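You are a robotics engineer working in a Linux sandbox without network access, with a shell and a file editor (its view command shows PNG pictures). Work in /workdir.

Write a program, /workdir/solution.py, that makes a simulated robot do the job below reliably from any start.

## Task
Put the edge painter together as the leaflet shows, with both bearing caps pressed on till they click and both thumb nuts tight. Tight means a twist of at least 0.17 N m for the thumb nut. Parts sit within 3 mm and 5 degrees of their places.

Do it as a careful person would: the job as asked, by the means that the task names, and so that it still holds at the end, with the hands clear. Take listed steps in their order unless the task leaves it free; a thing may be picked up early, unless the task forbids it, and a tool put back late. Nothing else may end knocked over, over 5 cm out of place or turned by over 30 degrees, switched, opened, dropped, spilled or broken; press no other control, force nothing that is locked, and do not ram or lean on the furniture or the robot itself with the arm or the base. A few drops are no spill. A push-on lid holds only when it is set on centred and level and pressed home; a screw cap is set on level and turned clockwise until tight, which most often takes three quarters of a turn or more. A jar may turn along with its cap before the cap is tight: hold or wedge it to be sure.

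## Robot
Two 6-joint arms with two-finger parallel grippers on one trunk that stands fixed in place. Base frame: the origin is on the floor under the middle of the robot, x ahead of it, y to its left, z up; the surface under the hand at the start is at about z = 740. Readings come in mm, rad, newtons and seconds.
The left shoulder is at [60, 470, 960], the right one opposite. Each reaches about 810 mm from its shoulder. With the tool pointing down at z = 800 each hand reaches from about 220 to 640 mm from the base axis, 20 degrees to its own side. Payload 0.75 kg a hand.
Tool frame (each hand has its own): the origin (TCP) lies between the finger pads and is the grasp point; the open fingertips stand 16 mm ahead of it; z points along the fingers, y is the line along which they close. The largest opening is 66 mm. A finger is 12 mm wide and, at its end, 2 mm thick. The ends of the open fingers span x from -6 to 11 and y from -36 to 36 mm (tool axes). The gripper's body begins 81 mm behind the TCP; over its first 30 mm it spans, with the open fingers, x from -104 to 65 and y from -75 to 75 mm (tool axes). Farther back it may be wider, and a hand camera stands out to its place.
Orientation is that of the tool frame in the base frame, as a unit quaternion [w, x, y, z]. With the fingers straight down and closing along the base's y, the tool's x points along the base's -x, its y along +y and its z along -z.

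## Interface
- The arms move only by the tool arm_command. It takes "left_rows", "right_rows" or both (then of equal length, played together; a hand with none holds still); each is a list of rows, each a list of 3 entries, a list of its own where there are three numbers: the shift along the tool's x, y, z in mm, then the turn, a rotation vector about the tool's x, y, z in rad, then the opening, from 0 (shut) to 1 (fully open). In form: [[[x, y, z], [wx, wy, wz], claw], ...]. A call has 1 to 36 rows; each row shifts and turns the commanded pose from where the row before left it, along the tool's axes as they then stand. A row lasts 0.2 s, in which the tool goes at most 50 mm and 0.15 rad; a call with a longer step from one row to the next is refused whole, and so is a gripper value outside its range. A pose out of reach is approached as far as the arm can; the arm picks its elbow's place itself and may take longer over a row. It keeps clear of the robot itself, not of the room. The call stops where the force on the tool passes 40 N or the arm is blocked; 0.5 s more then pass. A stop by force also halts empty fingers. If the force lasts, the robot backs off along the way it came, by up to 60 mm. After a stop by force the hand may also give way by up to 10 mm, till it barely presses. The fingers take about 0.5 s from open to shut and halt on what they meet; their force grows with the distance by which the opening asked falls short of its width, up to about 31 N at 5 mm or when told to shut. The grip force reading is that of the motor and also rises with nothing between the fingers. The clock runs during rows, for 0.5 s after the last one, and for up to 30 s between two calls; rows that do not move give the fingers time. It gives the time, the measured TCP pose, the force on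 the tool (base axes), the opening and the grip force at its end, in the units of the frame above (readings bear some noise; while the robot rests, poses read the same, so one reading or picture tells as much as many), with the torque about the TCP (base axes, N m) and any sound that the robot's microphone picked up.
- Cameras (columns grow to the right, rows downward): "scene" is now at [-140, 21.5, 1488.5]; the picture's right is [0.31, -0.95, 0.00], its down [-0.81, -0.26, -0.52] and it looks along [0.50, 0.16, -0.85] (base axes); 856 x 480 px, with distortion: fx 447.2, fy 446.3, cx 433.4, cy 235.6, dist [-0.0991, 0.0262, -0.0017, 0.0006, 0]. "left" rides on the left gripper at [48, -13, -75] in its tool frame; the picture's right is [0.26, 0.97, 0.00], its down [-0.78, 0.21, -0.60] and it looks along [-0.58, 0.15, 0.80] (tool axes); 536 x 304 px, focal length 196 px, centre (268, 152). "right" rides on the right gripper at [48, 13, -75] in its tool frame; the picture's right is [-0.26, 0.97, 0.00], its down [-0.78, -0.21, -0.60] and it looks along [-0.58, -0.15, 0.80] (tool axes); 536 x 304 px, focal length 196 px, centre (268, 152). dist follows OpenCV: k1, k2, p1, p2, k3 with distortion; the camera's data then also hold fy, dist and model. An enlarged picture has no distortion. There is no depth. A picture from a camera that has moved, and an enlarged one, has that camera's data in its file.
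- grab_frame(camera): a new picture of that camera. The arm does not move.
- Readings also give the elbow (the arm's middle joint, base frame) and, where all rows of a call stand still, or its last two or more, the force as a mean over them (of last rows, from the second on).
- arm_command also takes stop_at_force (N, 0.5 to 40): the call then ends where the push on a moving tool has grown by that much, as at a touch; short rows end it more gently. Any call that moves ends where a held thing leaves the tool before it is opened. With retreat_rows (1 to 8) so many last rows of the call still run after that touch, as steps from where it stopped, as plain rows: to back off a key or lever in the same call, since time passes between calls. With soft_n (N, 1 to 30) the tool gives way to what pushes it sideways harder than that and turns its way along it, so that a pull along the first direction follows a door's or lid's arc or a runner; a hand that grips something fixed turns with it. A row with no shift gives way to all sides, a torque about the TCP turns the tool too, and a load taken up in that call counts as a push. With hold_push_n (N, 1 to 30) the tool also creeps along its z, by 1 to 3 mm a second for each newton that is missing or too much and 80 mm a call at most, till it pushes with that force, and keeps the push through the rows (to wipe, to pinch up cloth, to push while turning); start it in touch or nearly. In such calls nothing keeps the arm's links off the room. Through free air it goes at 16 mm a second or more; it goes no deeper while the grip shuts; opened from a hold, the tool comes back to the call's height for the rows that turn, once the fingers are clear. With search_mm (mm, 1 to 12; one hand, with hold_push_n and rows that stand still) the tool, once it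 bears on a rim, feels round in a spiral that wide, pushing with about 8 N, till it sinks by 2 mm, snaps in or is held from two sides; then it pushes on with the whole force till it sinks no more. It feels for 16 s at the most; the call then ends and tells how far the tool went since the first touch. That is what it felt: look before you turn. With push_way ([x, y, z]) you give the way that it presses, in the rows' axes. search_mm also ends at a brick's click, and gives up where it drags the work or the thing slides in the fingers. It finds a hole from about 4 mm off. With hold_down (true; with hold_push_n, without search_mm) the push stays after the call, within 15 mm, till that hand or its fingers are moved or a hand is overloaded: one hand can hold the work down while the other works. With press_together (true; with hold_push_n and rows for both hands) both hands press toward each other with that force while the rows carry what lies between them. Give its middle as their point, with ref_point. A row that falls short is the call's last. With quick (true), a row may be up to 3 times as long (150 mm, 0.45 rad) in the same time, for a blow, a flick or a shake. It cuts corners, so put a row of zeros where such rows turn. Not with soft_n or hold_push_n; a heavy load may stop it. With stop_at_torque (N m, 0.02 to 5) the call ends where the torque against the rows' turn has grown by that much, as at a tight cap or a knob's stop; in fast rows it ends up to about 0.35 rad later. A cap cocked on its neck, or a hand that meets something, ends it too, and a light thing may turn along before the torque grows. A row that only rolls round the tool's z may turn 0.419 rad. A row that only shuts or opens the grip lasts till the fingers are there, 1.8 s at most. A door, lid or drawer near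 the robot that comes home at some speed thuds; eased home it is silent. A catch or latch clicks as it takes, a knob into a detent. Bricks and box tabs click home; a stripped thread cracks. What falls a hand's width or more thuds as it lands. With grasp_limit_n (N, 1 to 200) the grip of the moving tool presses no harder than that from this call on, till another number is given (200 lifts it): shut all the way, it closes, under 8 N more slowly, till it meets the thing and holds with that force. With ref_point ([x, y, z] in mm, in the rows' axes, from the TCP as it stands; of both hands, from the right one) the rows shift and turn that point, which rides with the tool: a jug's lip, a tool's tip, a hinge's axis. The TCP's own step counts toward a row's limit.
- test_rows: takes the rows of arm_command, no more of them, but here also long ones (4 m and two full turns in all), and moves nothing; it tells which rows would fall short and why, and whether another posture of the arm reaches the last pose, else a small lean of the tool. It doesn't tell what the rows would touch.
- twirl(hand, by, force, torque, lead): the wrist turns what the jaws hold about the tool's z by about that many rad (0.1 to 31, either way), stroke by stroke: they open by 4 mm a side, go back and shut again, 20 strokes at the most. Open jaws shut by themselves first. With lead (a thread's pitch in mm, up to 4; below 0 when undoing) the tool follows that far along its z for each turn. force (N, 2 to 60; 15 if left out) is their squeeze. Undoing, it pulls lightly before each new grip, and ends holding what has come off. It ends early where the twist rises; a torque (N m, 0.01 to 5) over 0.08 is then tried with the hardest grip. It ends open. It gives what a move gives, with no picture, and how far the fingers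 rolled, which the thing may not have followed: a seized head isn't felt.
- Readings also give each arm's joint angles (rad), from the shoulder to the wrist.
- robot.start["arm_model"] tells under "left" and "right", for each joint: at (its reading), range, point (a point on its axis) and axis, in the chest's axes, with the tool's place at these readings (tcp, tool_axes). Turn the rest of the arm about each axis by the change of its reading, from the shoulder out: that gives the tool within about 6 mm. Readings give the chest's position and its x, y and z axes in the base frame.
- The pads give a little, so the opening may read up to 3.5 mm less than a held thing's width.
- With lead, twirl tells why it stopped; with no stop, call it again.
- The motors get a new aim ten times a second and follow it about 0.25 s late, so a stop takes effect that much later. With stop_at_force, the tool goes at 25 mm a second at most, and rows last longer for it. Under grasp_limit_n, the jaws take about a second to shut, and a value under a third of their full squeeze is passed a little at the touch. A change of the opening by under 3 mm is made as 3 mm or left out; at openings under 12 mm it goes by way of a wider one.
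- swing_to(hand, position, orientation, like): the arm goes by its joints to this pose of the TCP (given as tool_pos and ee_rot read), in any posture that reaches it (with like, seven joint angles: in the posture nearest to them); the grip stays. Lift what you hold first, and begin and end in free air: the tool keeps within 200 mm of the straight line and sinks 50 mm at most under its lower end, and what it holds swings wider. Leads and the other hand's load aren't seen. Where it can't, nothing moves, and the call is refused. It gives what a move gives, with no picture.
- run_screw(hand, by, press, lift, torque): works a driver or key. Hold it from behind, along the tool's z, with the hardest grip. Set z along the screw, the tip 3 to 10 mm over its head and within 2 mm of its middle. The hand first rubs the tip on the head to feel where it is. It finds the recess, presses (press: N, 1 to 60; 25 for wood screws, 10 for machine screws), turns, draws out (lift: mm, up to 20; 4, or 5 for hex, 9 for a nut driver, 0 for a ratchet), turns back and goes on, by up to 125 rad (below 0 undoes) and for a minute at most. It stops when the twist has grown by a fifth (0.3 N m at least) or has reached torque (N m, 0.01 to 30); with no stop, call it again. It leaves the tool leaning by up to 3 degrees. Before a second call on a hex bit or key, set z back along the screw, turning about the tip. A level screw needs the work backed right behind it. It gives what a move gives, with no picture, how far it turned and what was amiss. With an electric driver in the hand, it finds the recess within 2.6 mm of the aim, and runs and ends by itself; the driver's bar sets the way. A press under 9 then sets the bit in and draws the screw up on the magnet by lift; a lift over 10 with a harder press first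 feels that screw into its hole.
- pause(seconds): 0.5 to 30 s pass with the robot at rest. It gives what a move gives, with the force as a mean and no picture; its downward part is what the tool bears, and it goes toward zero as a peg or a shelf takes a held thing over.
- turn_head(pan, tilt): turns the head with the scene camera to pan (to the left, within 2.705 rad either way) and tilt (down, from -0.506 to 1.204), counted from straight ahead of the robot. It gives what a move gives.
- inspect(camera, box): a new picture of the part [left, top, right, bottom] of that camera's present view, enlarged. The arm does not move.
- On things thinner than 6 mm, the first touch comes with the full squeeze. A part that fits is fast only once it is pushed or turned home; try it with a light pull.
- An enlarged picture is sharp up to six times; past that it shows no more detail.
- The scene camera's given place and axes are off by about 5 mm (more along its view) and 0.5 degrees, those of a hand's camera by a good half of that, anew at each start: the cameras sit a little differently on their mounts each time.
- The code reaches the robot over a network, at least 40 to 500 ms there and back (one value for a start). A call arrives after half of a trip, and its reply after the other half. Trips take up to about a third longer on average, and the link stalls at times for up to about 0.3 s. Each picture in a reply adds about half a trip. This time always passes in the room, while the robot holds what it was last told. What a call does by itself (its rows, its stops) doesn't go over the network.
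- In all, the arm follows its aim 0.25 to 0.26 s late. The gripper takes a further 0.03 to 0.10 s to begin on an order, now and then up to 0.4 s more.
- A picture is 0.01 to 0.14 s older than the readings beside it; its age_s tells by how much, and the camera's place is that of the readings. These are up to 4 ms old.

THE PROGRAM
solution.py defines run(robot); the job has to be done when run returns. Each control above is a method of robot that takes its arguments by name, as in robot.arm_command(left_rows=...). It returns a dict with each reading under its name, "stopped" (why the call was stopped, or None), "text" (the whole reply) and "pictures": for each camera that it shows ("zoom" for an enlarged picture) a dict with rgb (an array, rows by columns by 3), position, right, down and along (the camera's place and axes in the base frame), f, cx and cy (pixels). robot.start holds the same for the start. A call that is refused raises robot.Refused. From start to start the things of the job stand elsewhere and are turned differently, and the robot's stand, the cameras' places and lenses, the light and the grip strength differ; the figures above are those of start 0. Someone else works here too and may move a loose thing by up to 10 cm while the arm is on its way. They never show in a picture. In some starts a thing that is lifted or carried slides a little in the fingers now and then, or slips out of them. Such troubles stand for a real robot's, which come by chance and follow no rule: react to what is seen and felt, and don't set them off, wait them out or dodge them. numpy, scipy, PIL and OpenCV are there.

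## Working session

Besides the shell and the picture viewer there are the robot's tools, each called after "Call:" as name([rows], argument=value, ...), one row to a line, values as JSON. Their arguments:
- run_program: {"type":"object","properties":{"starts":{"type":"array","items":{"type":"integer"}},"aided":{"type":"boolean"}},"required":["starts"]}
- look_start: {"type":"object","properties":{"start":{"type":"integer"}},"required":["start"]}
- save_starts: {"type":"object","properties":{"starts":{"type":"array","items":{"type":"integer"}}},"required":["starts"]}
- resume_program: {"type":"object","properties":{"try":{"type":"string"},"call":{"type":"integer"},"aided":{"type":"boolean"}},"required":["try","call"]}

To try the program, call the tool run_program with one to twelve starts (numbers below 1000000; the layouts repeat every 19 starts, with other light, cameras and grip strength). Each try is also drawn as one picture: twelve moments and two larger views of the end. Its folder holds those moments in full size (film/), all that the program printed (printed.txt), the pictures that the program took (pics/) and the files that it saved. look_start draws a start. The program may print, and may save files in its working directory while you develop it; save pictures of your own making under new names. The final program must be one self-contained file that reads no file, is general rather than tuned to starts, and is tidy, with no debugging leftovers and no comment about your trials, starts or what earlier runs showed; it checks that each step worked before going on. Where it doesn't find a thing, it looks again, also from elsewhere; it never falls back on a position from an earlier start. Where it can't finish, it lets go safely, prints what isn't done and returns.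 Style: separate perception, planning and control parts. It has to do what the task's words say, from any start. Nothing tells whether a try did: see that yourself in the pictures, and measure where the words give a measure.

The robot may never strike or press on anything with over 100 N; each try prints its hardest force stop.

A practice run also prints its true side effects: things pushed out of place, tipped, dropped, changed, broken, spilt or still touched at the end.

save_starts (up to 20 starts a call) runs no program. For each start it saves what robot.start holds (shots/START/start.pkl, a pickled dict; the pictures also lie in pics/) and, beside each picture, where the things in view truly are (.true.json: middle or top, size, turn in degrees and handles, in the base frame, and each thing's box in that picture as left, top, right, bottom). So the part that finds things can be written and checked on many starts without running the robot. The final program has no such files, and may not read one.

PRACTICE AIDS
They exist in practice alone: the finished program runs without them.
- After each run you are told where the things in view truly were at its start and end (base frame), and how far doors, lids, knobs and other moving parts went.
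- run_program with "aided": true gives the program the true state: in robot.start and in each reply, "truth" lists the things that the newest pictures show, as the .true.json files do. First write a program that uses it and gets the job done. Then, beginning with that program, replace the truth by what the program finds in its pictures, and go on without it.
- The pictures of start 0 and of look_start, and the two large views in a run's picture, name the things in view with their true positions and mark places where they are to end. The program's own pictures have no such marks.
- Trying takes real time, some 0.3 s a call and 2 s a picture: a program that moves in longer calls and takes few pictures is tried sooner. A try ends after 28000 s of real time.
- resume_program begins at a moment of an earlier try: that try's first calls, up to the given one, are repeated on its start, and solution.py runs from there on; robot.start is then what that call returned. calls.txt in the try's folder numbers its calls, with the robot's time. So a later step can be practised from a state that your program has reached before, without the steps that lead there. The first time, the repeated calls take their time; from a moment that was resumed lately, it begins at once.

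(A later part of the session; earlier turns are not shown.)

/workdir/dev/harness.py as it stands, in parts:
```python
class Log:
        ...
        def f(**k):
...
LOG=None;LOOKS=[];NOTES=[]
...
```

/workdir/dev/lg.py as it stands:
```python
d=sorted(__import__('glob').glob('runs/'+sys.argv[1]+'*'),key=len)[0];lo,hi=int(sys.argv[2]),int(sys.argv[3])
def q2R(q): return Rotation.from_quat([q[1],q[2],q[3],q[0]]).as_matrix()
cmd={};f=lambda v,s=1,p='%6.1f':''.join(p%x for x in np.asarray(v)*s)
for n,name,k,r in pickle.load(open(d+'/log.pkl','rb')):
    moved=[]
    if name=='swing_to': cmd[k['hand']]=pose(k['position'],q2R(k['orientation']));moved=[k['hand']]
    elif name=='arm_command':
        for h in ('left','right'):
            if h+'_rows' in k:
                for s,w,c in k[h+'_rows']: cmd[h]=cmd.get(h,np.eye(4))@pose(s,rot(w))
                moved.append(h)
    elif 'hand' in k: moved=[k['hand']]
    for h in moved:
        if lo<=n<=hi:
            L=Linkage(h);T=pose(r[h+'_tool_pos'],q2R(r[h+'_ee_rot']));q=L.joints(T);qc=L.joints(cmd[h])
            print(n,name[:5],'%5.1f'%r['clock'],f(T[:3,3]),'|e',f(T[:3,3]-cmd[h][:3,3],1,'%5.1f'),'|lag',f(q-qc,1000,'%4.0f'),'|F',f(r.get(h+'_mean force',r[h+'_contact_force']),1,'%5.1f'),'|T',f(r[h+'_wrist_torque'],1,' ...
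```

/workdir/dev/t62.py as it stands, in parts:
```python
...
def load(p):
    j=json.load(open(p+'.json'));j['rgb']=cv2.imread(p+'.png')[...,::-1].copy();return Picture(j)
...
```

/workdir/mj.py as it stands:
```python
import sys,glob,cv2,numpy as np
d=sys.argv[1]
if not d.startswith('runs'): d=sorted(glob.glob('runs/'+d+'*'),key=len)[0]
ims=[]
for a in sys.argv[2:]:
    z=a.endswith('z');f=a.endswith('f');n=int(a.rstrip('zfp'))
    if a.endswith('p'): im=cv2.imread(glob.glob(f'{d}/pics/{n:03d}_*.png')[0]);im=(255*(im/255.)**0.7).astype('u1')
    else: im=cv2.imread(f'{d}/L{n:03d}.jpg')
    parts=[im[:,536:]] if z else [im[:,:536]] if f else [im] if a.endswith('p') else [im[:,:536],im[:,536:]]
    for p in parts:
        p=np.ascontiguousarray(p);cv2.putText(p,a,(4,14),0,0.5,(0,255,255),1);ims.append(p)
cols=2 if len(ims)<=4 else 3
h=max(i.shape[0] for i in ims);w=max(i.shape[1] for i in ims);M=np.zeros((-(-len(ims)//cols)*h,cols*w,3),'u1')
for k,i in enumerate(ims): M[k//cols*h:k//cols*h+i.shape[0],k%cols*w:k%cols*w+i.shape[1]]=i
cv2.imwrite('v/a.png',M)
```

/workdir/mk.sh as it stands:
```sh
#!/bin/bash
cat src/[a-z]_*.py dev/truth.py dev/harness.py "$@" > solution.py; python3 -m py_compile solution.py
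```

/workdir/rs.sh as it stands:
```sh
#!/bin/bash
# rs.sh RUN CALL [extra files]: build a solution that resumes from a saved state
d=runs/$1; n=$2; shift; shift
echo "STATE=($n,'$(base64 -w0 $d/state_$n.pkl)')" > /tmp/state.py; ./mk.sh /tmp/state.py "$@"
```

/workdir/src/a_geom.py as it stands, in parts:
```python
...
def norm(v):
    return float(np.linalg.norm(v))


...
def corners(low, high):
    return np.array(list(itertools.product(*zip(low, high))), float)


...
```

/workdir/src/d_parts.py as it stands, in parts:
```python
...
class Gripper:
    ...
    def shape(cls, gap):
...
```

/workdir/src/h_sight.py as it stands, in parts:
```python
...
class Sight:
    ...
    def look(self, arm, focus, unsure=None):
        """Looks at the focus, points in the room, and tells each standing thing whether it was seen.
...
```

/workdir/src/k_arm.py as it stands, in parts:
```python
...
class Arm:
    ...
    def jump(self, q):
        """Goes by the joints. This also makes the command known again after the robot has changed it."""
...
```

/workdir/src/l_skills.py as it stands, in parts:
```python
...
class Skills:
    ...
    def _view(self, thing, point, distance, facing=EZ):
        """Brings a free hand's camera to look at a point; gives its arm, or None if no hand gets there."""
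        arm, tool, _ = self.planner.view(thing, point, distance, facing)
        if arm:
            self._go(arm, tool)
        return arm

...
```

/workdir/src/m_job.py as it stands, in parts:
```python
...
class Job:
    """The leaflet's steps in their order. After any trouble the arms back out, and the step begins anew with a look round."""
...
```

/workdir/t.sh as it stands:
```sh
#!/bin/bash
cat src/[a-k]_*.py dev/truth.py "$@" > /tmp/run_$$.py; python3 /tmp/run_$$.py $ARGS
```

```bash
cd /workdir && ARGS="052_start157 234 240" ./t.sh dev/lg.py | cut -c1-200; python3 mj.py 052_start157 247z 250z 306z 309z; grep -n "MOVE" runs/052_start157/notes.txt | tail -8 | cut -c1-120
```

```text
235 arm_c 326.1  291.0-139.4 792.3 |e  -4.0 -3.4-15.9 |lag    1  39   1  -1  -9  -0 |F   2.6  1.8 -2.9 |T   0.00 -0.08 -0.08 |g 29.0 
236 arm_c 327.5  301.0-156.9 848.3 |e -214.7 22.9 60.5 |lag -188-520 5761510 -86-992 |F  -1.7 -0.9 -0.8 |T   0.02 -0.02 -0.05 |g 0.0 stopped in row 4 (right hand): the held thing left the tool;
237 swing 328.4  301.2-157.0 848.4 |e  -3.2 -2.7 -9.0 |lag    1  21   3  -4   3   1 |F   0.4  0.7  0.0 |T   0.02  0.00 -0.01 |g 0.0 
238 arm_c 329.2  301.3-156.9 848.5 |e  -3.2 -2.5 -8.9 |lag    1  22   3  -2   3   1 |F  -0.8 -1.0 -1.4 |T   0.02 -0.01 -0.04 |g 0.0 
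239 arm_c 330.4  301.5-156.8 848.6 |e  -3.0 -2.4 -8.8 |lag    0  21   3  -1   2  -0 |F  -1.1 -0.6 -0.1 |T   0.00 -0.04 -0.02 |g 5.9 
240 arm_c 332.0  314.2-165.2 873.9 |e  -5.8 -3.3-18.7 |lag    3  40  13   0  -6  -0 |F  -0.1  0.1 -2.4 |T   0.08 -0.06 -0.04 |g 5.9 
187:157 MOVE roller left w24 lean 0>7 skew 0 [445. 185.] -> [356.   3.] seat
213:197 MOVE bearing cap right w12 lean 14>14 skew 0 [549. -74.] -> [ 281. -133.] 
229:222 MOVE bearing cap right w30 lean 37>52 skew 0 [ 281. -133.] -> [ 521. -193.] 
1370:359 MOVE bearing cap right w30 lean 7>7 skew 0 [356.  -1.] -> [ 521. -193.] 
1380:381 MOVE bearing cap left w30 lean 7>7 skew 0 [356.  -0.] -> [321. 167.] 
1604:406 MOVE bearing cap left w30 lean 0>0 skew 8 [359.  -6.] -> [361. 207.] 
1891:445 MOVE bearing cap left w30 lean 0>0 skew -8 [349.   4.] -> [353.  21.] seat
1906:470 MOVE bearing cap right w30 lean 37>37 skew 0 [364.  -1.] -> [ 501. -193.] 
```

View /workdir/v/a.png

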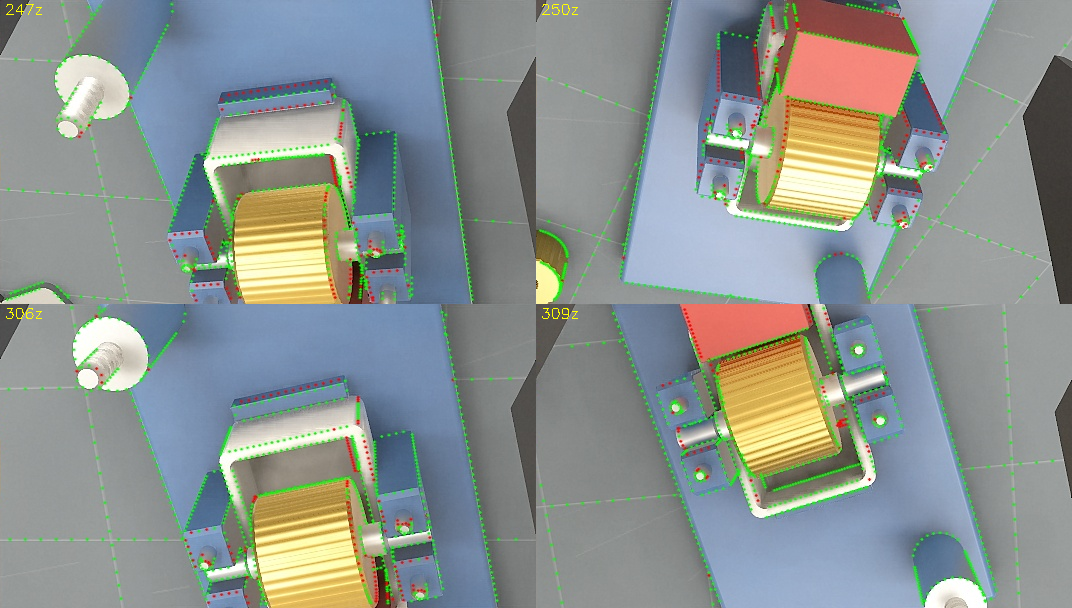

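```bash
cd /workdir && python3 - <<'EOF'
import cv2,glob,numpy as np
fs=sorted(glob.glob('runs/052_start157/pics/*_scene.png'))
print([f[-13:-10] for f in fs])
a=cv2.imread(fs[-1]);b=cv2.imread(sorted(glob.glob('runs/052_start157/film/*'))[-1])
print(sorted(glob.glob('runs/052_start157/film/*'))[-4:],b.shape)
a=(255*(a/255.)**0.7).astype('u1')
b=cv2.resize(b,(a.shape[1],int(b.shape[0]*a.shape[1]/b.shape[1])))
cv2.imwrite('v/a.png',np.vstack([a,b]))
EOF
grep -n -A6 "^PLATE\|^def plate" src/d_parts.py
```

```text
['000', '004', '093', '137', '180', '220', '273', '287', '311', '313', '334', '353', '355', '369', '386', '388', '421', '437', '466', '480', '511', '530', '550', '567', '588']
['runs/052_start157/film/08_799s.png', 'runs/052_start157/film/09_911s.png', 'runs/052_start157/film/10_1074s.png', 'runs/052_start157/film/11_1218s.png'] (400, 640, 3)
111:def plate_shape():
112-    """The plate on which the robot's arms stand, in the base frame."""
113-    shape = Shape(1.0)
114-    shape.block((-100, -700, 780), (195, 700, 800))
115-    return shape
116-
117-
```

View /workdir/v/a.png

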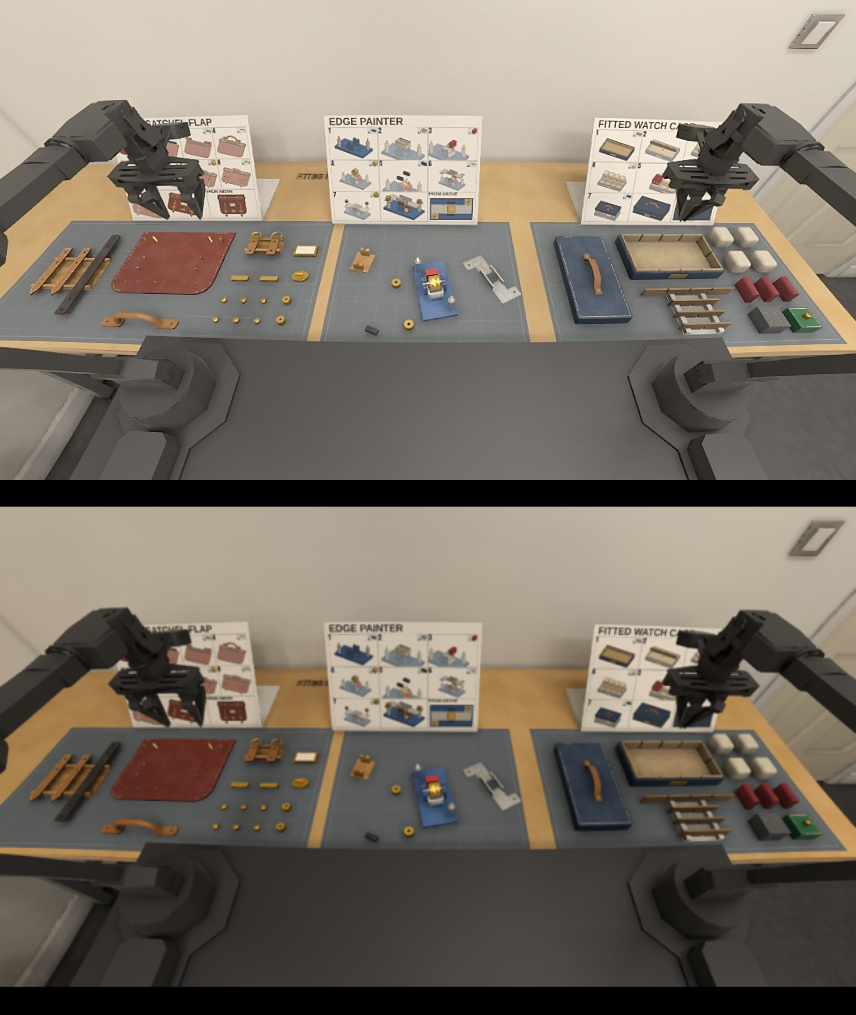

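```bash
cd /workdir && ls runs/052_start157/state_* | tr '\n' ' ' | sed 's/runs.052_start157.//g'; cat > dev/x50.py <<'EOF'
def main(robot):
    job=Job(robot)
    for a in job.skills.arms: a.jump(a.q)
    s=job.skills
    for y in (-130,0,-260):
        p=np.array([190.,y,740.])
        arm=s._view(None,p,260)
        if arm:
            try: s.sight.look(arm,p+corners((-70,-70,0),(70,70,0)))
            except Trouble as t: print(t)
            print(y,arm.hand,LOG.n,[(t['centre'],t['yaw'],t['tilt']) for t in LOG.truth if 'bearing' in t['name']])
EOF
n=$(ls runs/052_start157/state_* | sed 's/.*state_//;s/.pkl//' | sort -n | awk '$1>237' | head -1); echo $n; ./rs.sh 052_start157 $n dev/x50.py
```

```text
state_114.pkl state_132.pkl state_153.pkl state_170.pkl state_190.pkl state_240.pkl state_253.pkl state_274.pkl state_278.pkl state_295.pkl state_312.pkl state_317.pkl state_328.pkl state_344.pkl state_348.pkl state_376.pkl state_393.pkl state_421.pkl state_434.pkl state_466.pkl state_485.pkl state_504.pkl state_521.pkl state_542.pkl state_75.pkl state_93.pkl 240
```

Call:
resume_program(try="052_start157", call=240, aided=true)

```text
start 157: the program ran to its end; ended at 357 s after 12 calls; force stops 0; side effects: edge cap1 is still touched; picture: runs/053_start157/film.png
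truly, at the start (base frame, mm): edge painter frame middle [420.0, 11.0, 772.0], turned -170.0 degrees; paint trough middle [315.0, 189.0, 751.0], turned -17.0 degrees; paint roller middle [445.0, 188.0, 764.0], turned -104.0 degrees; paint wiper middle [540.0, 154.0, 751.0], turned 135.0 degrees; guide deck middle [394.0, -147.0, 748.0], turned -152.0 degrees; bearing cap middle [247.0, 142.0, 745.0], turned -113.0 degrees; bearing cap middle [548.0, -71.0, 745.0], turned -169.0 degrees; thumb nut middle [374.0, 95.0, 747.0], turned -84.0 degrees; thumb nut middle [259.0, 58.0, 747.0], turned 8.0 degrees; roller cradle middle [444.0, 187.0, 754.0], turned -104.0 degrees; oval turn lock middle [395.0, 345.0, 749.0], turned -90.0 degrees; knurled handle nut middle [320.0, 360.0, 748.0], turned -90.0 degrees; knurled handle nut middle [265.0, 360.0, 748.0], turned -90.0 degrees; name card frame middle [480.0, 350.0, 744.0], turned -90.0 degrees; edge painter leaflet middle [677.0, 85.0, 873.0], turned -90.0 degrees; rivet cap middle [320.0, 421.0, 745.0], turned -90.0 degrees
truly, at the end (base frame, mm): edge painter frame middle [355.0, 6.0, 772.0], turned -168.0 degrees; paint trough middle [355.0, 6.0, 763.0], turned -168.0 degrees; paint roller middle [355.0, 6.0, 779.0], turned 13.0 degrees; paint wiper middle [380.0, 12.0, 775.0], turned 12.0 degrees; guide deck middle [394.0, -147.0, 748.0], turned -152.0 degrees; bearing cap middle [247.0, 142.0, 745.0], turned -113.0 degrees; thumb nut middle [374.0, 95.0, 747.0], turned -84.0 degrees; thumb nut middle [259.0, 58.0, 747.0], turned 8.0 degrees; rivet cap middle [320.0, 473.0, 745.0], turned -90.0 degrees; rivet cap middle [320.0, 421.0, 745.0], turned -90.0 degrees; rivet cap middle [320.0, 525.0, 745.0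], turned -90.0 degrees; strap keeper middle [385.0, 505.0, 744.0], turned -90.0 degrees; rivet cap middle [265.0, 473.0, 745.0], turned -90.0 degrees; strap keeper middle [385.0, 425.0, 744.0], turned -90.0 degrees; rivet cap middle [265.0, 421.0, 745.0], turned -90.0 degrees; rivet cap middle [265.0, 525.0, 745.0], turned -90.0 degrees
-130 right 246 [([247.0, 142.0, 745.0], -113.0, 90), ([101.0, -5.0, 145.0], 95.0, 90)]
0 right 249 [([247.0, 142.0, 745.0], -113.0, 90), ([101.0, -5.0, 145.0], 95.0, 90)]
-260 right 252 [([247.0, 142.0, 745.0], -113.0, 90), ([101.0, -5.0, 145.0], 95.0, 90)]
calls 252 clock 357 real 19
```

```bash
cd /workdir && cat > dev/slips.py <<'EOF'
import glob,pickle,re,numpy as np
for d in sorted(glob.glob('runs/0[345]*_start*')):
    if d[5:8] in('043','044','045','053','051','049'): continue
    try: notes=open(d+'/notes.txt').read();log=pickle.load(open(d+'/log.pkl','rb'))
    except: continue
    for m in re.finditer(r'(?m)^(\d+) TROUBLE the (.*) slipped',notes):
        n0,name=int(m.group(1)),m.group(2)
        mv=[l for l in notes[:m.start()].splitlines() if ' MOVE ' in l][-1]
        hand='left' if 'left' in mv else 'right'
        pos=[r[hand+'_tool_pos'] for n,_,k,r in log if n==n0][0]
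        before=[[t['centre'] for t in r['truth'] if name in t['name'] and 'cradle' not in t['name']] for n,_,k,r in log if n<n0-1 and r.get('truth')]
        old=[c for b in before[-60:] for c in b]
        new=None
        for n,nm,k,r in log:
            if n>n0+3 and r.get('truth') and nm in('grab_frame','inspect'):
                c=[(t['centre'],t['tilt']) for t in r['truth'] if name in t['name'] and 'cradle' not in t['name'] and min(np.linalg.norm(np.subtract(t['centre'],o)) for o in old)>1.5]
                if c: new=c[0];break
        print(d[5:],name,re.search(r'w\d+ lean \S+',mv).group(0),np.round(pos),new and (np.round(np.subtract(new[0],pos))[:2],new[0][2],new[1]))
EOF
python3 dev/slips.py
```

```text
030_start9 bearing cap w30 lean 52>37 [ 460. -364. 1027.] (array([-1114.,  -202.]), 5.0, 90)
032_start40 bearing cap w12 lean 15>14 [480. -64. 851.] (array([ 8., -6.]), 745.0, 90)
032_start40 deck w34 lean 30>30 [ 528. -245.  797.] (array([ 8., 23.]), 748.0, 0)
032_start44 thumb nut w22 lean 15>15 [228. -44. 792.] (array([-2.,  2.]), 747.0, 0)
035_start46 bearing cap w30 lean 0>0 [394. 255. 793.] (array([ 4., -4.]), 745.0, 90)
035_start47 thumb nut w22 lean 0>0 [365. 206. 850.] (array([ -4., -31.]), 747.0, 180)
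035_start54 thumb nut w22 lean 14>14 [368. -80. 796.] (array([ 7., -0.]), 747.0, 0)
035_start57 roller w24 lean 0>0 [357. 271. 822.] (array([-1.,  1.]), 764.0, 9)
036_start47 thumb nut w22 lean 0>0 [355.   2. 801.] (array([-16.,  -6.]), 747.0, 0)
037_start58 bearing cap w30 lean 0>0 [480. 332. 784.] (array([ 1., -3.]), 745.0, 90)
037_start58 thumb nut w22 lean 0>0 [297.  16. 848.] (array([-14.,   6.]), 751.0, 90)
037_start58 thumb nut w22 lean 0>0 [316. -13. 794.] (array([ 8., -1.]), 747.0, 180)
037_start58 thumb nut w22 lean 10>7 [335. -16. 784.] (array([ 2., 34.]), 747.0, 0)
037_start58 thumb nut w22 lean 52>37 [276. -84. 809.] (array([-20., -22.]), 751.0, 90)
037_start61 bearing cap w30 lean 4>7 [ 355. -176.  841.] (array([ -1., -30.]), 758.0, 0)
037_start71 thumb nut w22 lean 0>0 [368.  64. 850.] (array([-9., 14.]), 747.0, 180)
037_start71 thumb nut w22 lean 0>0 [ 326. -165.  855.] (array([-5., -6.]), 747.0, 0)
037_start71 thumb nut w22 lean 0>0 [ 330. -152.  856.] (array([ 39., -21.]), 747.0, 180)
037_start71 thumb nut w22 lean 52>37 [ 460. -193.  791.] (array([20., -3.]), 747.0, 0)
037_start71 thumb nut w22 lean 7>7 [ 424. -171.  796.] (array([  4., -11.]), 747.0, 0)
037_start72 wiper w17 lean 0>0 [358.  79. 860.] (array([-27.,   1.]), 751.0, 0)
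037_start72 roller w24 lean 0>0 [406. 138. 880.] (array([ 1., 24.]), 764.0, 7)
037_start74 deck w34 lean 14>14 [ 532. -116.  855.] (array([27., -4.]), 748.0, 0)
040_start75 bearing cap w30 lean 37>52 [ 381. -192.  865.] (array([  42., -114.]), 746.0, 0)
040_start85 thumb nut w22 lean 0>0 [428.  77. 794.] (array([ 8., -4.]), 747.0, 0)
040_start85 thumb nut w22 lean 0>0 [380. 228. 794.] (array([-3.,  6.]), 747.0, 0)
041_start103 bearing cap w30 lean 0>0 [387. 245. 847.] (array([ 0., -4.]), 745.0, 90)
041_start104 trough w56 lean 22>22 [541.  69. 864.] (array([-113.,   19.]), 817.0, 1)
041_start104 bearing cap w30 lean 52>37 [344. -89. 787.] (array([ 1., -5.]), 746.0, 180)
041_start87 thumb nut w22 lean 0>0 [347.  32. 851.] (array([-21.,  34.]), 747.0, 180)
041_start89 bearing cap w30 lean 52>37 [472. 263. 786.] (array([ -8., -35.]), 745.0, 90)
046_start137 thumb nut w22 lean 0>0 [339. -20. 854.] (array([1., 1.]), 747.0, 0)
046_start138 roller w24 lean 0>0 [440. 174. 869.] (array([-103., -168.]), 808.0, 2)
046_start144 roller w24 lean 0>0 [440. 169. 873.] (array([70., 66.]), 810.0, 9)
050_start182 thumb nut w22 lean 0>0 [270.  15. 793.] (array([-1.,  2.]), 747.0, 0)
052_start155 roller w24 lean 0>0 [286. 230. 825.] (array([ 132., -134.]), 809.0, 17)
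052_start155 bearing cap w30 lean 0>0 [401. 222. 779.] (array([15., -3.]), 745.0, 90)
052_start155 bearing cap w30 lean 52>37 [420. 226. 863.] (array([-60., -31.]), 745.0, 90)
052_start157 bearing cap w30 lean 37>52 [ 301. -157.  848.] (array([-200.,  152.]), 145.0, 90)
052_start159 bearing cap w30 lean 37>52 [410. 176. 782.] (array([-22., -15.]), 745.0, 90)
052_start159 bearing cap w30 lean 52>37 [504. 181. 841.] (array([-68.,  23.]), 745.0, 90)
052_start161 trough w36 lean 14>15 [439. -31. 801.] (array([-0., -1.]), 772.0, 1)
052_start161 roller w24 lean 7>0 [424. 105. 872.] (array([-2.,  3.]), 785.0, 17)
052_start201 deck w34 lean 15>14 [373. -52. 803.] (array([23.,  6.]), 748.0, 0)
```

```bash
cd /workdir && n=$(grep -n -m1 "TROUBLE the roller slipped" runs/052_start161/notes.txt | cut -d: -f1); tail -n +$((n-3)) runs/052_start161/notes.txt | grep -v "lined up\|measured\|guess\|at seat\|STATE\|look \|found roller False" | cut -c1-135 | head -40; python3 - <<'EOF'
import pickle
log=pickle.load(open('/workdir/runs/052_start161/log.pkl','rb'))
last=None
for n,name,k,r in log:
    if 250<n<1000 and r.get('truth'):
        c=[(t['centre'],t['yaw'],t['tilt']) for t in r['truth'] if t['name']=='paint roller']
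        if c!=last and c and name=='inspect': print(n,c);last=c
EOF
```

```text
305 hold roller [0.6 0.2 -0.0 | 0.5 0.0 -1.0] 0.77 174
309 TROUBLE the roller slipped out of the fingers
316 survey misses roller 0.49 154
337 found roller [387.36 172.92 756.08] [0. 0. 1.]
337 MOVE roller left w24 lean 0>0 skew 0 [387. 173.] -> [412.  99.] seat
342 TROUBLE the roller is not where it was
402 TROUBLE the roller is nowhere to be seen
429 found roller [398.42 175.72 756.1 ] [0. 0. 1.]
429 MOVE roller left w24 lean 0>0 skew 0 [398. 176.] -> [412. 100.] seat
434 TROUBLE the roller is not where it was
496 TROUBLE the roller is nowhere to be seen
550 found roller [403.28 108.26 809.09] [0. 0. 1.]
550 MOVE roller left w24 lean 7>0 skew 0 [403. 108.] -> [412.  99.] seat
553 TROUBLE the roller is not where it was
566 found roller [420.73 116.5  809.08] [-0. -0.  1.]
566 MOVE roller left w24 lean 14>0 skew 0 [421. 116.] -> [412.  99.] seat
569 TROUBLE the roller is not where it was
630 TROUBLE the roller is nowhere to be seen
692 TROUBLE the roller is nowhere to be seen
732 seated roller [9.9 -0.4 6.9 | 9.8 10.2 28.0] 0.80 292
735 seated roller [9.4 -0.7 6.0 | 15.1 -15.2 23.9] 0.81 350
738 seated roller [9.3 -1.1 5.4 | 10.1 5.9 27.3] 0.76 326
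738 TROUBLE the roller does not sit in its place
748 rest roller 0 None
748 MOVE roller left w24 lean 21>14 skew 0 [421. 103.] -> [412.  99.] seat
757 settled [1.2 1.1 0.1 | 0.4 -0.9 0.0]
758   shut 23.40 33.00
760 hold roller [0.4 0.2 0.1 | -0.9 0.4 -0.1] 0.71 186
765 hold roller [0.0 -0.0 -0.2 | -0.2 0.1 -0.2] 0.71 180
768 hold roller [0.2 -0.0 -0.1 | -0.3 0.2 -0.3] 0.72 180
771 lowered roller [-0.2 -0.2 -3.0 | 0.5 1.0 -0.1]
775 lowered roller [-0.0 0.0 1.7 | 0.0 0.2 0.0]
780 seated roller [-0.3 0.1 1.5 | 0.8 0.5 0.0] 0.77 280
787 rest bearing cap 0.81 [ 0.  1. -0.]
787 holes [ 7.04  6.96 21.5  20.93] 0.69 0.34
787 MOVE bearing cap right w30 lean 37>52 skew 0 [ 340. -112.] -> [317. -94.] 
792 TROUBLE the bearing cap is not where it was
799 found bearing cap [ 332.53 -170.17  744.97] [-0.  1. -0.]
802 rest bearing cap 0.81 [ 0.  1. -0.]
802 holes [24.37 27.3  25.56 25.88] 0.57 1.07
255 [([560.0, 167.0, 764.0], -61.0, 9)]
305 [([561.0, 167.0, 764.0], -61.0, 9)]
316 [([422.0, 108.0, 785.0], 55.0, 17)]
765 [([414.0, 106.0, 810.0], 31.0, 21)]
768 [([415.0, 104.0, 791.0], 31.0, 22)]
780 [([413.0, 105.0, 779.0], 30.0, 27)]
```

```bash
cd /workdir && cat >> dev/slips.py <<'EOF'
        if 'cap' in name and new:
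            from scipy.spatial.transform import Rotation
            rr=[r for n,_,k,r in log if n==n0][0];q=rr[hand+'_ee_rot'];R=Rotation.from_quat([*q[1:],q[0]]).as_matrix()
            p0=[r[hand+'_tool_pos'] for n,nm,k,r in log if n<n0-1 and nm=='arm_command'][-1]
            print('   @@',d[5:],re.search(r'w\d+ lean \S+',mv).group(0),'z',R[:,2].round(2),'x',R[:,0].round(2),'went',np.round(np.subtract(new[0],pos))[:2],'hand came',np.round(np.subtract(pos,p0)))
EOF
python3 dev/slips.py | grep @@; sed -n '/def _stages/,/def _chain/p;/def _first_move/,/def drag/p' src/j_plan.py
```

```text
   @@ 030_start9 w30 lean 52>37 z [ 0.15 -0.06 -0.99] x [-0.51 -0.86 -0.03] went [-1114.  -202.] hand came [  41. -455.  197.]
   @@ 032_start40 w12 lean 15>14 z [ 0.1   0.2  -0.97] x [0.09 0.97 0.21] went [ 8. -6.] hand came [-12. -10.  58.]
   @@ 035_start46 w30 lean 0>0 z [-0.06  0.01 -1.  ] x [-0.89  0.44  0.06] went [ 4. -4.] hand came [ 0. -0. 36.]
   @@ 037_start58 w30 lean 0>0 z [ 0.03 -0.06 -1.  ] x [ 0.04 -1.    0.06] went [ 1. -3.] hand came [-16. 152.  -9.]
   @@ 037_start61 w30 lean 4>7 z [-0.02 -0.07 -1.  ] x [-0.03  1.   -0.07] went [ -1. -30.] hand came [ 3.  2. 26.]
   @@ 040_start75 w30 lean 37>52 z [ 0.47 -0.54 -0.7 ] x [-0.88 -0.26 -0.39] went [  42. -114.] hand came [-0. -3. 76.]
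   @@ 041_start103 w30 lean 0>0 z [-0.07  0.02 -1.  ] x [-0.1   0.99  0.02] went [ 0. -4.] hand came [ -9. -10.  52.]
   @@ 041_start104 w30 lean 52>37 z [ 0.02  0.63 -0.78] x [0.03 0.77 0.63] went [ 1. -5.] hand came [  5.  -7. -73.]
   @@ 041_start89 w30 lean 52>37 z [ 0.05  0.63 -0.78] x [0.04 0.77 0.63] went [ -8. -35.] hand came [98. 35.  2.]
   @@ 052_start155 w30 lean 0>0 z [-0.01 -0.02 -1.  ] x [-0.69 -0.73  0.03] went [15. -3.] hand came [112. 132. -13.]
   @@ 052_start155 w30 lean 52>37 z [-0.57 -0.51 -0.65] x [ 0.15  0.71 -0.69] went [-60. -31.] hand came [-8. -3. 68.]
   @@ 052_start157 w30 lean 37>52 z [-0.43  0.26 -0.87] x [-0.61  0.62  0.49] went [-200.  152.] hand came [ 10. -18.  56.]
   @@ 052_start159 w30 lean 37>52 z [-0.55 -0.58 -0.6 ] x [ 0.4   0.45 -0.8 ] went [-22. -15.] hand came [-30. -36.  -5.]
   @@ 052_start159 w30 lean 52>37 z [ 0.4   0.42 -0.82] x [0.53 0.62 0.58] went [-68.  23.] hand came [92. 27. 46.]
    def _stages(self, thing, path):
        """Poses on the own mat in which the thing may be put down, off the path that the frame is to take."""
        spots = apply(self.world.mat, grid((-175, -210), (125, 210), 20).reshape(-1, 3))
        spots = spots[spots[:, 0] > 240 + thing.kind.radius / 2]
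        outlines = np.vstack([apply(other.pose, shape.skin[::3])[:, :2] for other, shape in self.world.standing(thing)])
        gaps = np.linalg.norm(spots[:, None, :2] - outlines, axis=2).min(1)
        gaps = np.minimum(gaps, [frame_gap(path, spot[None]).min() - 10 for spot in spots]) - thing.kind.radius
        spots = spots[gaps > np.clip(np.sort(gaps)[-25], 8, 35)]
        return [pose(spot, rot(EZ * yaw)) @ rest for spot in self.random.permutation(spots)[:40] for rest in thing.kind.stages
                for yaw in np.arange(8) * np.pi / 4]

    def _cheapest_chain(self, costs, goals, direct):
        """The holds, each (place, arm, grip), that lead from one of the last places, by way of the middle ones, to one of
        the first few, the goals. Unless direct, only the way to the best of the middle ones."""
        first = len(costs) - len(self.SKEWS)
        worth = np.r_[np.zeros(goals), np.full(len(costs) - goals, np.inf)]
        for _ in range(3):
            worth[goals:first] = (costs[goals:first] + (costs + worth[:, None, None]).min(0)).min((1, 2)) + self.TRANSFER
        if not direct:
            worth[:goals], worth[goals:first] = np.inf, np.minimum(worth[goals:first], 100)
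        onward, places, chain = costs + worth[:, None, None], np.arange(first, len(costs)), []
        while places[0] >= goals and len(chain) < (8 if direct else 2):
            total = costs[places] + onward.min(0)
            if np.isinf(total.min()):
                return None
            k, arm, grip = np.unravel_index(total.argmin(), total.shape)
            chain += [(places[k], arm, grip), (onward[:, arm, grip].argmin(), arm, grip)]
            places = [chain[-1][0]]
        return chain

    def next_move(self, thing, direct=True, path=None):
        """The first transfer of the cheapest chain that brings a thing to its seat. Unless direct, it ends on the table.

        The hand keeps as far from the leaflets as it can.
        """
        for snug, line in itertools.product((False, True), World.LEAFLET_LINES):
            self.world.leaflet_line = line
            move = self._first_move(thing, direct, path, snug)
            if move:
                return move
        self.world.leaflet_line = World.LEAFLET_LINES[0]
        raise Trouble("there is no way to move the " + thing.kind.name)

    def _first_move(self, thing, direct, path, snug):
    def _first_move(self, thing, direct, path, snug):
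        kind, standing = thing.kind, self.world.standing(thing)
        kind, standing = thing.kind, self.world.standing(thing)
        path = self.world.frame.pose[None] if path is None else path
        path = self.world.frame.pose[None] if path is None else path
        seats = self.world.open_seats(kind)
        seats = self.world.open_seats(kind)
        places = [*(path[-1] @ seats), *self._stages(thing, path)]
        places = [*(path[-1] @ seats), *self._stages(thing, path)]
        first, checked = len(places), set()
        first, checked = len(places), set()
        skews = np.r_[np.zeros(first), self.SKEWS]
        skews = np.r_[np.zeros(first), self.SKEWS]
        costs = self._costs(kind, places + [skewed(thing.pose, skew) for skew in self.SKEWS])
        costs = self._costs(kind, places + [skewed(thing.pose, skew) for skew in self.SKEWS])
        places += [thing.pose] * len(self.SKEWS)
        places += [thing.pose] * len(self.SKEWS)
        costs[:len(seats)] = costs[:len(seats)] * (3 + costs[:len(seats)]) + kind.misfits
        costs[:len(seats)] = costs[:len(seats)] * (3 + costs[:len(seats)]) + kind.misfits
        costs[len(seats):first] += 10 * (kind is ROLLER)
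        costs[len(seats):first] += 10 * (kind is ROLLER)
        costs[first:-1] += np.inf if kind is ROLLER else 5 + 20 * np.abs(skews[first:-1, None, None])
        costs[first:-1] += np.inf if kind is ROLLER else 5 + 20 * np.abs(skews[first:-1, None, None])
        costs[first:] += self.random.uniform(0, 2 * min(thing.failures, 3) + 1e-3, costs[first:].shape)
        costs[first:] += self.random.uniform(0, 2 * min(thing.failures, 3) + 1e-3, costs[first:].shape)
        for k, arm in enumerate(self.arms):
        for k, arm in enumerate(self.arms):
            if arm.load is thing:
            if arm.load is thing:
                misses = np.abs(arm.hold @ kind.grips - np.eye(4))[:, :3] @ (30, 30, 30, 1)
                misses = np.abs(arm.hold @ kind.grips - np.eye(4))[:, :3] @ (30, 30, 30, 1)
                grip = (misses.sum(1) + np.abs(kind.widths - arm.load_width)).argmin()
                grip = (misses.sum(1) + np.abs(kind.widths - arm.load_width)).argmin()
                costs[first:] = np.inf
                costs[first:] = np.inf
                costs[-1, k, grip] = 0
                costs[-1, k, grip] = 0
                checked.add((len(places) - 1, grip, True))
                checked.add((len(places) - 1, grip, True))
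        for _ in range(600):
        for _ in range(600):
            chain = self._cheapest_chain(costs, len(seats), direct)
            chain = self._cheapest_chain(costs, len(seats), direct)
            if chain is None:
            if chain is None:
                return None
                return None
            moves = [Move(thing, self.arms[arm], grip, places[at], seats[at] if at < len(seats) else None, skews[at], snug and at >= first)
            moves = [Move(thing, self.arms[arm], grip, places[at], seats[at] if at < len(seats) else None, skews[at], snug and at >= first)
                     for at, arm, grip in chain]
                     for at, arm, grip in chain]
            for (at, _, grip), move, taking in zip(chain, moves, itertools.cycle((True, False))):
            for (at, _, grip), move, taking in zip(chain, moves, itertools.cycle((True, False))):
                if (at, grip, taking) not in checked and not self._has_room(move, move.goal, taking, standing):
                if (at, grip, taking) not in checked and not self._has_room(move, move.goal, taking, standing):
                    costs[at, :, grip] = np.inf
                    costs[at, :, grip] = np.inf
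                    break
                    break
                checked.add((at, grip, taking))
                checked.add((at, grip, taking))
            else:
            else:
                moves[0].goal, moves[0].seat = moves[1].goal, moves[1].seat
                moves[0].goal, moves[0].seat = moves[1].goal, moves[1].seat
                return self._widened(moves[0], standing)
                return self._widened(moves[0], standing)


    def _building_prices(self, sites):
    def _building_prices(self, sites):
        """How hard it is to put the remaining parts on the frame at each site."""
        """How hard it is to put the remaining parts on the frame at each site."""
        prices = np.zeros(len(sites))
        prices = np.zeros(len(sites))
        for thing in self.world.things:
        for thing in self.world.things:
            if thing.kind in SEATS and not thing.done:
            if thing.kind in SEATS and not thing.done:
                seats, options = apply(sites, np.array(SEATS[thing.kind])[:, :3, 3]), []
                seats, options = apply(sites, np.array(SEATS[thing.kind])[:, :3, 3]), []
                for arm in self.arms:
                for arm in self.arms:
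                    q = arm.calibration.rough_joints(poses(seats + 10 * EZ, np.broadcast_to(OVERTURNED[:3, :3], seats.shape + (3,))))
                    q = arm.calibration.rough_joints(poses(seats + 10 * EZ, np.broadcast_to(OVERTURNED[:3, :3], seats.shape + (3,))))
                    stretch = ((np.linalg.norm((seats - arm.linkage.shoulder)[..., :2], axis=-1) - 535) / 25).clip(0) ** 2
                    stretch = ((np.linalg.norm((seats - arm.linkage.shoulder)[..., :2], axis=-1) - 535) / 25).clip(0) ** 2
                    if thing.kind in (NUT, CAP):
                    if thing.kind in (NUT, CAP):
                        stretch = np.where(q[..., 2] > 0.7, 2 * stretch, np.inf)
                        stretch = np.where(q[..., 2] > 0.7, 2 * stretch, np.inf)
                    far = thing.loose and norm((thing.pose[:3, 3] - arm.linkage.shoulder)[:2]) > 620
                    far = thing.loose and norm((thing.pose[:3, 3] - arm.linkage.shoulder)[:2]) > 620
                    options.append(stretch + far * (25 if thing.kind is ROLLER else self.TRANSFER / 2))
                    options.append(stretch + far * (25 if thing.kind is ROLLER else self.TRANSFER / 2))
                prices += np.min(options, 0).mean(1)
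                prices += np.min(options, 0).mean(1)
        return prices
        return prices


    def drag(self):
    def drag(self):
        """The move that drags the frame to the best site to build on, its path, and the things that must first be taken
        out of its way. There is no move if it may stay."""
        world, frame = self.world, self.world.frame
        steps = np.array(list(itertools.product(range(-195, 196, 15), range(-195, 196, 15), range(-60, 61, 12))))
        parts = steps[:, None] * np.linspace(0, 1, 13)[:, None]
        turns = Rotation.from_rotvec(parts.reshape(-1, 3)[:, 2:] * DEG * EZ).as_matrix().reshape(parts.shape + (3,))
        paths, moving = poses(frame.pose[:3, 3] + parts * (1, 1, 0), turns @ frame.pose[:3, :3]), steps.any(1)
        feet = apply(paths[:, -1], corners((-80, -42, 0), (80, 42, 0)))
        inside = (np.abs(apply(inv(world.mat), feet)[..., :2] - (-17, 0)) < (168, 255)).all((1, 2)) & (feet[..., 0].min(1) > 230)
        effort = 8 + np.hypot(steps[:, 0], steps[:, 1]) / 30 + np.abs(steps[:, 2]) / 15
        prices = self._building_prices(paths[:, -1]) + moving * effort
        kept = np.isfinite(prices) & (inside | ~moving)
        paths, prices, moving, blocks = paths[kept], prices[kept], moving[kept], {}
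        for thing, shape in world.standing(frame):
            outline = apply(thing.pose, shape.skin)
            outline = outline[ConvexHull(outline[:, :2]).vertices]
            gaps = frame_gap(paths, np.linspace(outline, np.roll(outline, 1, 0), 3).reshape(-1, 3))
            blocks[thing] = moving & (gaps.min(1) < np.minimum(14, gaps[:, 0] - 0.5))
            removal = np.inf if thing.kind in (CRADLE, ROLLER) else self.TRANSFER + 2 * thing.failures
            prices += np.where(blocks[thing], removal, np.minimum(((35 - gaps[:, -1]) / 12).clip(0) ** 2, 5))
        for site in np.argsort(prices)[:300]:
            if np.isinf(prices[site]):
                break
            if not moving[site]:
                return None, None, []
            in_way = [thing for thing, blocked in blocks.items() if blocked[site]]
            standing = [pair for pair in world.standing(frame) if pair[0] not in in_way]
            costs = self._costs(FRAME, paths[site, ::6]).max(0)
            for arm, grip in zip(*np.unravel_index(np.argsort(costs, None)[:min(np.isfinite(costs).sum(), 4)], costs.shape)):
                move = Move(frame, self.arms[arm], grip, paths[site, -1])
                if all(self._has_room(move, place, True, standing) for place in paths[site, ::6]):
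                    return self._widened(move, standing), paths[site], in_way
        raise Trouble("the frame can't be brought within reach")

    def presser(self, seat):
        """The arm that can best press on a cap at this seat, and the tool's pose on the frame with its fingertips on the cap."""
        outward, options = np.sign(seat[1, 3]) * EY, []
        for arm, way in itertools.product(self.arms, (-outward, outward)):
            axes = np.column_stack([way, np.cross(-EZ, way), -EZ])
            grip = pose(seat[:3, 3] + 6 * EZ + 0.7 * outward - axes @ Gripper.TIP, axes)
            q = arm.calibration.joints(self.world.frame.pose @ grip)
            if arm.linkage.allows(q):
                options.append((strain(q) + (way @ outward > 0) * (0.3 + 9 * self.world.deck.done) + 0.2 * arm.parked, arm, grip))
        if not options:
            raise Trouble("no hand can press on the bearing cap")
        return min(options, key=lambda option: option[0])[1:]

    def turner(self, point):
        """The arm that can best turn a nut at this point."""
        strains = [strain(arm.calibration.joints(upright(arm, point, 0.0))) for arm in self.arms]
        return self.arms[np.nan_to_num(strains, nan=np.inf).argmin()]

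    def _views(self, arm, targets, distance, lean):
        """Poses above all things in which the arm's camera looks at the targets from this far, and their strains."""
        count = len(targets)
        axes = (Rotation.from_rotvec(self.random.normal(0, lean * DEG, (count, 3)) * (1, 1, 0))
                * Rotation.from_rotvec(self.random.uniform(-np.pi, np.pi, (count, 1)) * EZ)).as_matrix() @ OVERTURNED[:3, :3]
        tools = poses(targets - (axes @ apply(arm.mount, np.reshape(distance, (-1, 1)) * EZ)[..., None])[..., 0], axes)
        q, skin = arm.calibration.rough_joints(tools), apply(tools, Gripper.shape(Gripper.WIDEST).skin[::3])
        good = arm.linkage.allows(q, 0.15) & (skin[..., 2].min(1) > World.ABOVE_ALL - 8) & (self.world.room(skin).min(1) > 30)
        return tools[good], strain(q[good])

    def calibration_view(self, arm, first):
        """A good view of the mat in which the arm's calibration is least sure of itself. The first is high and upright."""
        targets = apply(self.world.mat, self.random.uniform((-110, -180, 0), (50, 180, 0), (1500, 3)))
        tools, strains = self._views(arm, targets, *((355, 4) if first else (255, 18)))
        steep = (tools @ arm.mount)[:, 2, 2] < -0.7
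        tools = tools[np.argsort(np.maximum(strains, 1) + 9 * ~steep, kind="stable")[:25]]
        return max(tools, key=lambda tool: np.trace(arm.calibration.camera(arm.calibration.rough_joints(tool), arm.mount)[1][:3, :3]))

    def view(self, thing, point, distance, facing=EZ):
        """The arm and pose for a clear look at a point of a thing from about the side to which it is facing, and its cost."""
        options = []
        for arm in (arm for arm in self.arms if arm.load is None):
            tools, strains = self._views(arm, np.tile(point, (600, 1)), distance * self.random.uniform(1, 1.2, (600, 1)), 16)
            eyes = (tools @ arm.mount)[:, :3, 3]
            askance, low = (0.75 - unit(eyes - point) @ facing).clip(0), eyes[:, 2] - point[2] < 0.6 * distance
            costs = strains + 20 * askance + 3 * low + 0.5 * arm.parked
            for other, shape in self.world.standing(thing):
                costs += 6 * shape.hides(apply(inv(other.pose), eyes), apply(inv(other.pose), point))
            options += [(arm, tool, cost) for tool, cost in zip(tools, costs)]
        return min(options, key=lambda option: option[2], default=(None, None, np.inf))
```

```bash
cd /workdir; ls; wc -l src/*; cat final.sh; cat mk.sh
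```

```text
__pycache__
chk.py
data
dev
final.sh
lint.py
mj.py
mk.sh
mont.py
nf.sh
o.sh
old
pics
r.sh
rs.sh
runs
shots
solution.py
src
start0
sub.py
t.sh
tr.sh
v
    94 src/a_geom.py
    63 src/b_kin.py
   148 src/c_shape.py
   241 src/d_parts.py
   229 src/e_fit.py
    95 src/f_world.py
    68 src/g_calib.py
   159 src/g_find.py
   251 src/h_sight.py
   263 src/j_plan.py
   266 src/k_arm.py
   313 src/l_skills.py
   136 src/m_job.py
  2326 total
#!/bin/bash
python3 - <<'PY'
import glob,re
s=''.join(open(f).read() for f in sorted(glob.glob('/workdir/src/[a-z]_*.py')))
s=re.sub(r'(?m)^\s*?note\(.*\n','',s) if False else ''.join(l for l in s.splitlines(True) if not l.lstrip().startswith('note('))
s=re.sub(r'\n+(# =====)',r'\n\n\n\1',s)
s=re.sub(r'\n{4,}','\n\n\n',s)
s=re.sub(r'(?m)(?<=[^\n])\n+(class |def )',lambda m:'\n\n\n'+m.group(1),s)
s=re.sub(r'(?m)^(# =====.*)\n\n\n',r'\1\n\n',s)
open('/workdir/solution.py','w').write(s)
PY
python3 -m py_compile solution.py && cp solution.py old/final_$(date +%H%M).py
#!/bin/bash
cat src/[a-z]_*.py dev/truth.py dev/harness.py "$@" > solution.py; python3 -m py_compile solution.py
```

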